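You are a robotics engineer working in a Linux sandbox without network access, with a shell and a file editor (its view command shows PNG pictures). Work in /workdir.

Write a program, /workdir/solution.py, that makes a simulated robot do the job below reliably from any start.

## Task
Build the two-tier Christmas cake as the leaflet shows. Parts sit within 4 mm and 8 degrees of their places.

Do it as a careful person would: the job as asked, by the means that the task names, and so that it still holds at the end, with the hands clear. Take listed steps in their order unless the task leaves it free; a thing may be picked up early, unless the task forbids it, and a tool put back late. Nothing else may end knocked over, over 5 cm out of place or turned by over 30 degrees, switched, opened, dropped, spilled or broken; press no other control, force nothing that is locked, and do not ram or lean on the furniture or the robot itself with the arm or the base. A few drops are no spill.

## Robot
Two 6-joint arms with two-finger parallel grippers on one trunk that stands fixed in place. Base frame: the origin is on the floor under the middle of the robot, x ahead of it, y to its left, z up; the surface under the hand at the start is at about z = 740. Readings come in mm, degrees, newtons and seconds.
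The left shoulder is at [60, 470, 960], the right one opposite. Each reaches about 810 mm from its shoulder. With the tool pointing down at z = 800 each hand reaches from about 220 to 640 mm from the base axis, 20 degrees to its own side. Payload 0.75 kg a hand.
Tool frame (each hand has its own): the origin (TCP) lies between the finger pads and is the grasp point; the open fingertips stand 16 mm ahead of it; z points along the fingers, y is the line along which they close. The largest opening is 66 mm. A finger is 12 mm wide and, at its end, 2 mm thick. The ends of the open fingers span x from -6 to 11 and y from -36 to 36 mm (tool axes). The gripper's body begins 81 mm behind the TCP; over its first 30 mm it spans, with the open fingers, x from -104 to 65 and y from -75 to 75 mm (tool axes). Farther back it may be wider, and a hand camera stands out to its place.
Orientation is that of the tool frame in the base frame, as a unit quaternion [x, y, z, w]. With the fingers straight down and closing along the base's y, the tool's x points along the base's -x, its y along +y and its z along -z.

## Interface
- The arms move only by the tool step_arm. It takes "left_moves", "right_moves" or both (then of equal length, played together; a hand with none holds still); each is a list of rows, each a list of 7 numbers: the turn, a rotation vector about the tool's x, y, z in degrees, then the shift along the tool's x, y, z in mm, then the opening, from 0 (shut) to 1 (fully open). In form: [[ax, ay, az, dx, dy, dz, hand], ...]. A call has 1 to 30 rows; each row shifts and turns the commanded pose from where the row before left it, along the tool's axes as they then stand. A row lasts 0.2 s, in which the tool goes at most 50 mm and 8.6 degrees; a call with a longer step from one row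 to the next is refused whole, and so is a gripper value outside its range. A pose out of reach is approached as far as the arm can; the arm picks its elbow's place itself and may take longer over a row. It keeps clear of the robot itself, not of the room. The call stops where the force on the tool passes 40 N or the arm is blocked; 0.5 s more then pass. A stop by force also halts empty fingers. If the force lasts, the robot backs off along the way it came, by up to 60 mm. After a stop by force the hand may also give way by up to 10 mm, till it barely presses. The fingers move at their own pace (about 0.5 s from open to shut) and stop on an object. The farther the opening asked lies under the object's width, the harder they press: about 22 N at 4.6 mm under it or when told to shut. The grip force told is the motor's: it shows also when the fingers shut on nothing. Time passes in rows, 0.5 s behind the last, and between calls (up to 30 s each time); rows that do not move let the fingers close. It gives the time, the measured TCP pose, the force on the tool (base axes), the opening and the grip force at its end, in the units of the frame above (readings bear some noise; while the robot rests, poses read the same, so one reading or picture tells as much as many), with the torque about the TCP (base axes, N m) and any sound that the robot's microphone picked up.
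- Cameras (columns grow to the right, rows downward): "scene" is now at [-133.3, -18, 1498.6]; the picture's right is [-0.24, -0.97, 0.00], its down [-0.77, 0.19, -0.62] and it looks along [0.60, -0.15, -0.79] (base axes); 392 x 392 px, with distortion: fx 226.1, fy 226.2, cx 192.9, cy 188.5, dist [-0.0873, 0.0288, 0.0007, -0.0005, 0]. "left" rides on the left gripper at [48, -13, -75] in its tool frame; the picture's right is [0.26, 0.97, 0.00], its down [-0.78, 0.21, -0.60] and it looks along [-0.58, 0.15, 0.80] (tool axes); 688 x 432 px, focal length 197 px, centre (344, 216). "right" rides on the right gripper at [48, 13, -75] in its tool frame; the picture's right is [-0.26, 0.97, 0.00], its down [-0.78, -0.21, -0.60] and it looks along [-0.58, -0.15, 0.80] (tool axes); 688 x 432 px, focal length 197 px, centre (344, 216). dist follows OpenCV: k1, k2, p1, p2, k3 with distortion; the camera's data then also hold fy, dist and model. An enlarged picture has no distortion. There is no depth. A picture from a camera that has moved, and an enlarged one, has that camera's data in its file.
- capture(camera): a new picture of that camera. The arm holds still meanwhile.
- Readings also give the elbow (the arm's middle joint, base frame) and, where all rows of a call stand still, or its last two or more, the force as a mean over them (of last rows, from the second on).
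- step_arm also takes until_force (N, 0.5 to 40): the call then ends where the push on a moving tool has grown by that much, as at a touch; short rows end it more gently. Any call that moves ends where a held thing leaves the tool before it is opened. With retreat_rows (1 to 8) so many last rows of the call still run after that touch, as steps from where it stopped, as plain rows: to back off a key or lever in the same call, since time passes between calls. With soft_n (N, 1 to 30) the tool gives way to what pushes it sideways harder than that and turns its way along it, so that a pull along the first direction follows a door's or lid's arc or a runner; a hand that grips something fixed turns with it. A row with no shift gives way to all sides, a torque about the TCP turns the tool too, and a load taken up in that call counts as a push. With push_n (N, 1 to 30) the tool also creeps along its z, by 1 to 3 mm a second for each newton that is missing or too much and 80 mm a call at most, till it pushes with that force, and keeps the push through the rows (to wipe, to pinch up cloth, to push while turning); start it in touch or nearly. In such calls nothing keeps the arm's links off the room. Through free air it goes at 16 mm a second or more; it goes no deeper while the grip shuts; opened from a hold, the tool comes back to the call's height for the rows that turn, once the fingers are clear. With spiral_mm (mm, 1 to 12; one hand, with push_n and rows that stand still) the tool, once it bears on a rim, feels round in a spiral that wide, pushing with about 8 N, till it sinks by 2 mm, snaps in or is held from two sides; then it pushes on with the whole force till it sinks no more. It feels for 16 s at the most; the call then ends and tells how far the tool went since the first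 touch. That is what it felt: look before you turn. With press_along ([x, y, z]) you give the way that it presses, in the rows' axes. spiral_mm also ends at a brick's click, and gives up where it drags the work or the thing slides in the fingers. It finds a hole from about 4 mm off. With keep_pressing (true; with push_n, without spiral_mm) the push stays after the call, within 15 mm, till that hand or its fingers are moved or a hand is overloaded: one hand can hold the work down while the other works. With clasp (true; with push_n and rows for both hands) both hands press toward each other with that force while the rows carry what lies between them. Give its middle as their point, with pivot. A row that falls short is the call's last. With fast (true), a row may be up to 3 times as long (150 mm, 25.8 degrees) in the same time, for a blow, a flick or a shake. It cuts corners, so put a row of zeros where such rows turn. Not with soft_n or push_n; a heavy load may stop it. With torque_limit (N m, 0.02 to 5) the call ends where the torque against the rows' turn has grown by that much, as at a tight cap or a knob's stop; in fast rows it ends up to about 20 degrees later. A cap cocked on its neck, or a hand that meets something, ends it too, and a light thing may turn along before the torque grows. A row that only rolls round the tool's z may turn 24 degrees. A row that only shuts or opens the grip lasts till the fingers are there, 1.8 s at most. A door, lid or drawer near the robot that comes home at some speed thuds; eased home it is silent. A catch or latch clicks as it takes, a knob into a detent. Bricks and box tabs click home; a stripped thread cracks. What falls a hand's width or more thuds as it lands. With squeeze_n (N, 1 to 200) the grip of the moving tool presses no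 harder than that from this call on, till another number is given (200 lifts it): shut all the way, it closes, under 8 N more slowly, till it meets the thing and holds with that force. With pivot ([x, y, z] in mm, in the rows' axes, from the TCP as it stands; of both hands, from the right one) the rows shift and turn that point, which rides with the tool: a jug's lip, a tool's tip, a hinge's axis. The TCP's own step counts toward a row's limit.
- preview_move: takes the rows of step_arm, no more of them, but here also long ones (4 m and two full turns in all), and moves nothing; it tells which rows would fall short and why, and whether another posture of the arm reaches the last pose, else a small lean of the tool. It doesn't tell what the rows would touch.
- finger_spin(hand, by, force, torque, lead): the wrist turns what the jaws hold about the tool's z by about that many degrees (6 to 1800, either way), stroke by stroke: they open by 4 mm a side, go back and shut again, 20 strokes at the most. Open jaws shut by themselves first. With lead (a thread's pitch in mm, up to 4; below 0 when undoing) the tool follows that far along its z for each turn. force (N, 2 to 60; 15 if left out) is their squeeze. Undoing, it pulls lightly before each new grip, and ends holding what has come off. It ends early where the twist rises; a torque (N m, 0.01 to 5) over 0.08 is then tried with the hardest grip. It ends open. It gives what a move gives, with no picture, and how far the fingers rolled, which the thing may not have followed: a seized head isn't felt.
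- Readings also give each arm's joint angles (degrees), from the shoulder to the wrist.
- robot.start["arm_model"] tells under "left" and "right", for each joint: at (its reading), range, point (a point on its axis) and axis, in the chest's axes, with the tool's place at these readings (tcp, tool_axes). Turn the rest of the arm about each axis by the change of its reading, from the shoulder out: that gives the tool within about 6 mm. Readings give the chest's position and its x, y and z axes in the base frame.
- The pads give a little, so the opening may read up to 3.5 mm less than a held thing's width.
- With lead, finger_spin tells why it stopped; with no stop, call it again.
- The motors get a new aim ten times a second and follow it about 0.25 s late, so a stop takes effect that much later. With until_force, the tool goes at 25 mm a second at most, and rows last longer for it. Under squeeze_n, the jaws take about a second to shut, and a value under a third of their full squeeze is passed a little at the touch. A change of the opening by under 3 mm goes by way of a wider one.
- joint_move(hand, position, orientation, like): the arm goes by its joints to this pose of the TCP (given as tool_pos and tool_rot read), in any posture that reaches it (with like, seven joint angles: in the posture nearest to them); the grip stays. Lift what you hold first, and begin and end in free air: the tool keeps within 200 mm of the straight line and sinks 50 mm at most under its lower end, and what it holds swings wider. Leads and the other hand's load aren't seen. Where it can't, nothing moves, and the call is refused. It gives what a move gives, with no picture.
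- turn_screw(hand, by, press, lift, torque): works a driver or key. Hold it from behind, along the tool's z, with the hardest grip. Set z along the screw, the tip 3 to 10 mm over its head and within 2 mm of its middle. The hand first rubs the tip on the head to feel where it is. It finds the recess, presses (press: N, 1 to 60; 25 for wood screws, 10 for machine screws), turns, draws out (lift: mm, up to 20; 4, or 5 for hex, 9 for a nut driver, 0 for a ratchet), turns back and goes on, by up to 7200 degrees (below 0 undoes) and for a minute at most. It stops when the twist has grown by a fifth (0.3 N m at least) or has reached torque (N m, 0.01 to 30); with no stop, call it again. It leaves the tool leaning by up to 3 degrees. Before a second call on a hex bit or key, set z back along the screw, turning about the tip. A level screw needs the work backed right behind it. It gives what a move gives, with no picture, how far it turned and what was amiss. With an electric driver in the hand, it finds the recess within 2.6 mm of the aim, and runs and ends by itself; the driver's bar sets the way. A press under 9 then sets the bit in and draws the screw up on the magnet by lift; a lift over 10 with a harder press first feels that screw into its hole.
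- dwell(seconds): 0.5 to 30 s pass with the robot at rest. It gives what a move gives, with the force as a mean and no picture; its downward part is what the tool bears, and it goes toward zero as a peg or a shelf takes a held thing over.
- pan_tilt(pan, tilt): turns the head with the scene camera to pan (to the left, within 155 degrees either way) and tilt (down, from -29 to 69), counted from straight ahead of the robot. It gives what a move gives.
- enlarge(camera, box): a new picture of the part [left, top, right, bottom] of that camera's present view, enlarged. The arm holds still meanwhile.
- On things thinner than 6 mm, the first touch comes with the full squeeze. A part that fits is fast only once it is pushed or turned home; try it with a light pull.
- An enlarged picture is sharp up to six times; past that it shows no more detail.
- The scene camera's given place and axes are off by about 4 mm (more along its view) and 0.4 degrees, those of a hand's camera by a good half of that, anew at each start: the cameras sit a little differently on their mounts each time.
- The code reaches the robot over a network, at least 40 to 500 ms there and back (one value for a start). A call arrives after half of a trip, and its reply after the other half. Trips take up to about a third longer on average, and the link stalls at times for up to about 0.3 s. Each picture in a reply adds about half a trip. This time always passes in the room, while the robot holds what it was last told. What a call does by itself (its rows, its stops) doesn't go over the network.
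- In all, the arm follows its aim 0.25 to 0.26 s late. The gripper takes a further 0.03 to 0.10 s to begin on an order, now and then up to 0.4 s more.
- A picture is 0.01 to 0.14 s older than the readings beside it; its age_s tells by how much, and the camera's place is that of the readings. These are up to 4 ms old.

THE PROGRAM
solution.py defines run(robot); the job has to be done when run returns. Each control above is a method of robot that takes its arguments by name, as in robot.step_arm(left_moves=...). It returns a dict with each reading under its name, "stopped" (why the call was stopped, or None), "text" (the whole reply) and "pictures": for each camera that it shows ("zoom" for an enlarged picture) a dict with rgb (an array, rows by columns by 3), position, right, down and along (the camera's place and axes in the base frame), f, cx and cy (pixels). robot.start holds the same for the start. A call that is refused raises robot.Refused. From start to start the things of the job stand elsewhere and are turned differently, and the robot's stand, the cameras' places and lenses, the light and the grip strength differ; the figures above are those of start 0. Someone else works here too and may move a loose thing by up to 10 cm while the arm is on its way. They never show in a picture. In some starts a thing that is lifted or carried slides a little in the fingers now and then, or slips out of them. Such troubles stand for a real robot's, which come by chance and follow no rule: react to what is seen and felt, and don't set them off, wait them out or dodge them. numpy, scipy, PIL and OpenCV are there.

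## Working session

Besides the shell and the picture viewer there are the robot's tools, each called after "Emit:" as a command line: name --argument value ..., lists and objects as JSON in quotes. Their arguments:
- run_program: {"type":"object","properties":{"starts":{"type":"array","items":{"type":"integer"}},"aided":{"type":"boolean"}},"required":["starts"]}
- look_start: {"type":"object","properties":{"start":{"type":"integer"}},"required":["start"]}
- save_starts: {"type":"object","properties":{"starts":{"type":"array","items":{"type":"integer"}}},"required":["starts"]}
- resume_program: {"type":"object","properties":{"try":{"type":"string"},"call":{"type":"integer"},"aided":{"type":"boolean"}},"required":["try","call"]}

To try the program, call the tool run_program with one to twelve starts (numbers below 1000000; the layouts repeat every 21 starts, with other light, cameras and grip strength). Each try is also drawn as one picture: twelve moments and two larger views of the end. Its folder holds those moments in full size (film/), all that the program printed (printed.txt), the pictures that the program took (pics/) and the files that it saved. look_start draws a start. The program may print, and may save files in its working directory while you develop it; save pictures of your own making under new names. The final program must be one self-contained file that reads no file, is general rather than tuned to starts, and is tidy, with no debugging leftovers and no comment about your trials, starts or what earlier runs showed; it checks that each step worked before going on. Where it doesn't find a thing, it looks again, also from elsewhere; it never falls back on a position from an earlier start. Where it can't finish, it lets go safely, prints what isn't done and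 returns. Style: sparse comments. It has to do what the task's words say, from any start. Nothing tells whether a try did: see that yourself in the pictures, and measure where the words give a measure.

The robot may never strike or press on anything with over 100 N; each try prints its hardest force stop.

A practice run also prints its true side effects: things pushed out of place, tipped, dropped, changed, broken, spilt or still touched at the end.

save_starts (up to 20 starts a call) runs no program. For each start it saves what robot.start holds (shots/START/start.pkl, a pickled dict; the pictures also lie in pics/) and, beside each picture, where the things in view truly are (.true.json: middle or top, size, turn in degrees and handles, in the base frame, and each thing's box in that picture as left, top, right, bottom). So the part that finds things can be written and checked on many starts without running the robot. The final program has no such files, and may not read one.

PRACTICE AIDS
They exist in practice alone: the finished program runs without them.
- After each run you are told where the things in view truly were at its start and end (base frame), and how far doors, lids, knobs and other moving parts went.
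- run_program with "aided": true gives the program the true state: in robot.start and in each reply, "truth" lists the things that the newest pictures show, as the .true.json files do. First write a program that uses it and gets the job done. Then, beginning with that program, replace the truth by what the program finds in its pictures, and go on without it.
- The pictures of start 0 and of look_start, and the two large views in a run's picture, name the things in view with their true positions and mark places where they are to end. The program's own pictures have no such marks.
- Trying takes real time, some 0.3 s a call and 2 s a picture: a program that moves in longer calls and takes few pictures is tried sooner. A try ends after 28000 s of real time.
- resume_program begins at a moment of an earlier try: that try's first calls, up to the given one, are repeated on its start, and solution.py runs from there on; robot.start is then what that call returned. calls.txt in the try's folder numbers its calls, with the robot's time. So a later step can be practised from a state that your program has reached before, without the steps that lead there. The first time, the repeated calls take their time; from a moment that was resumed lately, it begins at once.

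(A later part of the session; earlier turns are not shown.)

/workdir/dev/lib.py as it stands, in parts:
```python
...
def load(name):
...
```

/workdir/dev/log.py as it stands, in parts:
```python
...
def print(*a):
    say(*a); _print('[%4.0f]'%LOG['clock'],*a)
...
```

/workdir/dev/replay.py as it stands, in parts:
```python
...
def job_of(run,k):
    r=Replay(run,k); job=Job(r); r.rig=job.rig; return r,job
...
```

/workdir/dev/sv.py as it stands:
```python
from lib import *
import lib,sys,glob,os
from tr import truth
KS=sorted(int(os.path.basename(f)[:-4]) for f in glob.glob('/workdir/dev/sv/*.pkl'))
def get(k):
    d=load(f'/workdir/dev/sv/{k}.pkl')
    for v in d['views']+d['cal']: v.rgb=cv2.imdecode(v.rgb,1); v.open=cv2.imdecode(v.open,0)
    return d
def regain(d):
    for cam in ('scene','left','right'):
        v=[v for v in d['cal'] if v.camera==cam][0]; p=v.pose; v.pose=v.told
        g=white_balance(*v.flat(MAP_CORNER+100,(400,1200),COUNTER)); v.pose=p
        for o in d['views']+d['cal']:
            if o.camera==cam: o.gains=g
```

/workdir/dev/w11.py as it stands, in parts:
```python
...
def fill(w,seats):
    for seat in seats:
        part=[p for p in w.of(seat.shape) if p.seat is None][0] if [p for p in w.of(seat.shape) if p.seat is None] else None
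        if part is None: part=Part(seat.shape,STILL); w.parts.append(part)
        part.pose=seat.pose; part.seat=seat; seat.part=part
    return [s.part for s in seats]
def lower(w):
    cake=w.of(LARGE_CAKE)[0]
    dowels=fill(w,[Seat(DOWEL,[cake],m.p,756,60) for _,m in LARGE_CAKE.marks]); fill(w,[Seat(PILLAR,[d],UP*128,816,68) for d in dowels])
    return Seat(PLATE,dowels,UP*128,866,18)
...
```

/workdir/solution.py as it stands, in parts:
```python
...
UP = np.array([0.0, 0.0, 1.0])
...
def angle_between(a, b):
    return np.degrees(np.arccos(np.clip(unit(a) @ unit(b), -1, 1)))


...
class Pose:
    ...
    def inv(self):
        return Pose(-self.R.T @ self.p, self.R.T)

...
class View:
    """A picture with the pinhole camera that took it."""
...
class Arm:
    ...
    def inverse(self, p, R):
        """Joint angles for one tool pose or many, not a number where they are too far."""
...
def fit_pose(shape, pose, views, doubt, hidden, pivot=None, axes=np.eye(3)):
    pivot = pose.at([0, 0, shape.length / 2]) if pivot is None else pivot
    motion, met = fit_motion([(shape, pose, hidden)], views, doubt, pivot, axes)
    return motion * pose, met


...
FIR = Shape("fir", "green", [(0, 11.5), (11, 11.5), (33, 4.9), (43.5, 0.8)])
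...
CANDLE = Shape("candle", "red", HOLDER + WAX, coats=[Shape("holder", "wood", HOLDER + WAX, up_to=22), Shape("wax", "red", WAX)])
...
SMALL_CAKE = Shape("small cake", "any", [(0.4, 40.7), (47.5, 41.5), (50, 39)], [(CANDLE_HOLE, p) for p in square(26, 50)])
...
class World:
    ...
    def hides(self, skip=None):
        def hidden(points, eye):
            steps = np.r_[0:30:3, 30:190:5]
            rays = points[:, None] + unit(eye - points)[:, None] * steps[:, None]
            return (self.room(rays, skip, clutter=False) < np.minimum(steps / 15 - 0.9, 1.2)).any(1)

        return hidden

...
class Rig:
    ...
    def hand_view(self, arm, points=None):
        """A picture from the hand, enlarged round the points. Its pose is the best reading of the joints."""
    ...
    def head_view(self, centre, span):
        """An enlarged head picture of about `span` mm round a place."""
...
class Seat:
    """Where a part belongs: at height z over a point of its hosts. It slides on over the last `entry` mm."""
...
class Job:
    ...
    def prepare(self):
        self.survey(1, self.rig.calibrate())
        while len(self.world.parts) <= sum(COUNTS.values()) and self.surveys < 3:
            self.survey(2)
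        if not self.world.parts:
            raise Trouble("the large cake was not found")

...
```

```bash
cd /workdir/dev; cat > w15.py <<'P'
from replay import *
from w11 import lower, fill
k=int(sys.argv[1]); r,job=job_of('034',k); job.prepare(); w=job.world; rig=job.rig; wk=job.worker
seat=lower(w); dowels=seat.hosts; plate,=fill(w,[seat]); small,=fill(w,[Seat(SMALL_CAKE,[plate],UP*24,870,20)])
fs=[Seat(FIR,[d],UP*128,870,14) for d in dowels]; firs=fill(w,fs); fill(w,[Seat(CANDLE,[small],h.p,903.5,16.5) for _,h in SMALL_CAKE.marks])
print(k,[(os.path.basename(f),np.round(json.load(open(f))['position']).tolist()) for f in r.files[-6:]])
for back in (6,3):
    first=len(r.files)-back
    if [json.load(open(f))['position'][2]>1400 for f in r.files[first:first+3]]!=[False,False,True]: continue
    for i,arm in enumerate((rig.right,rig.left)):
        d=json.load(open(r.files[first+i])); t=View({**d,'rgb':np.zeros((4,4,3),np.uint8)},arm.name).told*arm.mount.inv(); arm.q=arm.inverse(t.p,t.R)
    r.i=first
    views=[rig.hand_view(a,seat.pose.p[None]) for a in (rig.right,rig.left)]+[rig.head_view(seat.pose.p,200)]
    for s,f in zip(fs,firs):
        pose,met=fit_pose(FIR,f.pose,views,[4,4,3,4,4,0.05],w.hides(f)); print('  ',back,s.pose.p.round(),'off',(pose.p-s.pose.p).round(1),'tilt %.1f'%angle_between(pose.axis,UP),met)
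P
(timeout 400 python w15.py 126 2>&1 | cut -c1-330) > a.txt & (timeout 400 python w15.py 128 2>&1 | cut -c1-330) > b.txt; wait; cat a.txt b.txt; cd ..; grep -n -i -E "open\(|pickle|truth|debug|trial|start [0-9]|run [0-9]|imwrite" solution.py | cut -c1-150; grep -n "print(" solution.py | cut -c1-140; sed -n 1,22p solution.py; tail -11 solution.py
```

```text
126 [('1305_zoom.json', [406.0, -249.0, 1018.0]), ('1306_zoom.json', [404.0, -5.0, 1001.0]), ('1307_zoom.json', [-130.0, -10.0, 1501.0]), ('1315_zoom.json', [501.0, -346.0, 988.0]), ('1316_zoom.json', [312.0, -92.0, 993.0]), ('1317_zoom.json', [-130.0, -10.0, 1501.0])]
   6 [ 526. -124.  870.] off [-0.9  0.   1.4] tilt 0.5 [ nan 0.86 1.  ]
   6 [ 444. -120.  870.] off [-1.  -0.2  1.4] tilt 0.3 [0.99 0.93 0.98]
   6 [ 439. -202.  870.] off [-1.5 -0.5  1.5] tilt 0.4 [ nan 0.88 1.  ]
   6 [ 521. -206.  870.] off [ 1.  -0.6  1.2] tilt 0.0 [ 1. nan nan]
   3 [ 526. -124.  870.] off [-0.7 -0.1  1.1] tilt 0.7 [0.92 0.93  nan]
   3 [ 444. -120.  870.] off [ 0.8 -0.6  0.9] tilt 0.8 [ nan 0.91  nan]
   3 [ 439. -202.  870.] off [-1.5 -0.5  1.2] tilt 0.7 [0.88 1.   0.97]
   3 [ 521. -206.  870.] off [ 1.  -0.5  2. ] tilt 0.2 [0.97  nan 0.69]
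128 [('1406_zoom.json', [434.0, -183.0, 1021.0]), ('1407_zoom.json', [449.0, 42.0, 1022.0]), ('1408_zoom.json', [-130.0, -10.0, 1501.0]), ('1415_zoom.json', [562.0, -349.0, 989.0]), ('1416_zoom.json', [366.0, -94.0, 995.0]), ('1417_zoom.json', [-130.0, -10.0, 1501.0])]
   6 [ 578. -118.  870.] off [ 1.  -0.5  1.7] tilt 0.3 [ nan 0.91 0.94]
   6 [ 497. -126.  870.] off [2.3 0.3 1.5] tilt 0.8 [ nan 1.   0.94]
   6 [ 505. -208.  870.] off [-0.2  1.4  1.6] tilt 0.4 [0.94 0.96 1.  ]
   6 [ 587. -200.  870.] off [1.  0.3 0.8] tilt 0.2 [0.93  nan  nan]
   3 [ 578. -118.  870.] off [ 1.3 -1.2  1.3] tilt 0.6 [0.94 0.93  nan]
   3 [ 497. -126.  870.] off [2.2 0.3 1.4] tilt 1.3 [ nan 0.93 1.  ]
   3 [ 505. -208.  870.] off [-0.1  1.4  1.6] tilt 0.7 [1.   0.76 1.  ]
   3 [ 587. -200.  870.] off [1.  1.5 1.5] tilt 0.4 [ 1. nan nan]
541:            trials = np.vstack([np.zeros(6), chance.normal(size=(2500, 6)) * doubt * spread])
542:            score = -0.6 * (((trials + x[:6]) / doubt) ** 2).sum(1)
548:                index = np.clip((trials @ slope[:, :6].T - offsets[0]) / step + 1.5, 0, len(offsets) + 1).astype(int)
550:            x[:6] += trials[np.argmax(score)]
1885:                    print(f"trying again: {trouble}")
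1935:        print(f"not in place: {missing}" if missing else "the cake is built")
1943:        print(f"stopping: {trouble}")
"""Builds the two-tier Christmas cake. Lengths are in mm, angles in degrees, forces in N."""
import contextlib
import functools
import itertools
from collections import namedtuple

import cv2
import numpy as np
from scipy import ndimage
from scipy.optimize import least_squares
from scipy.spatial import cKDTree
from scipy.spatial.transform import Rotation

COUNTER = 740.0
UP = np.array([0.0, 0.0, 1.0])


class Trouble(Exception):
    """A step did not work."""


def unit(v):
        print(f"not in place: {missing}" if missing else "the cake is built")


def run(robot):
    job = Job(robot)
    try:
        job.build()
    except Trouble as trouble:
        print(f"stopping: {trouble}")
    job.stand_down()
    job.report()
```

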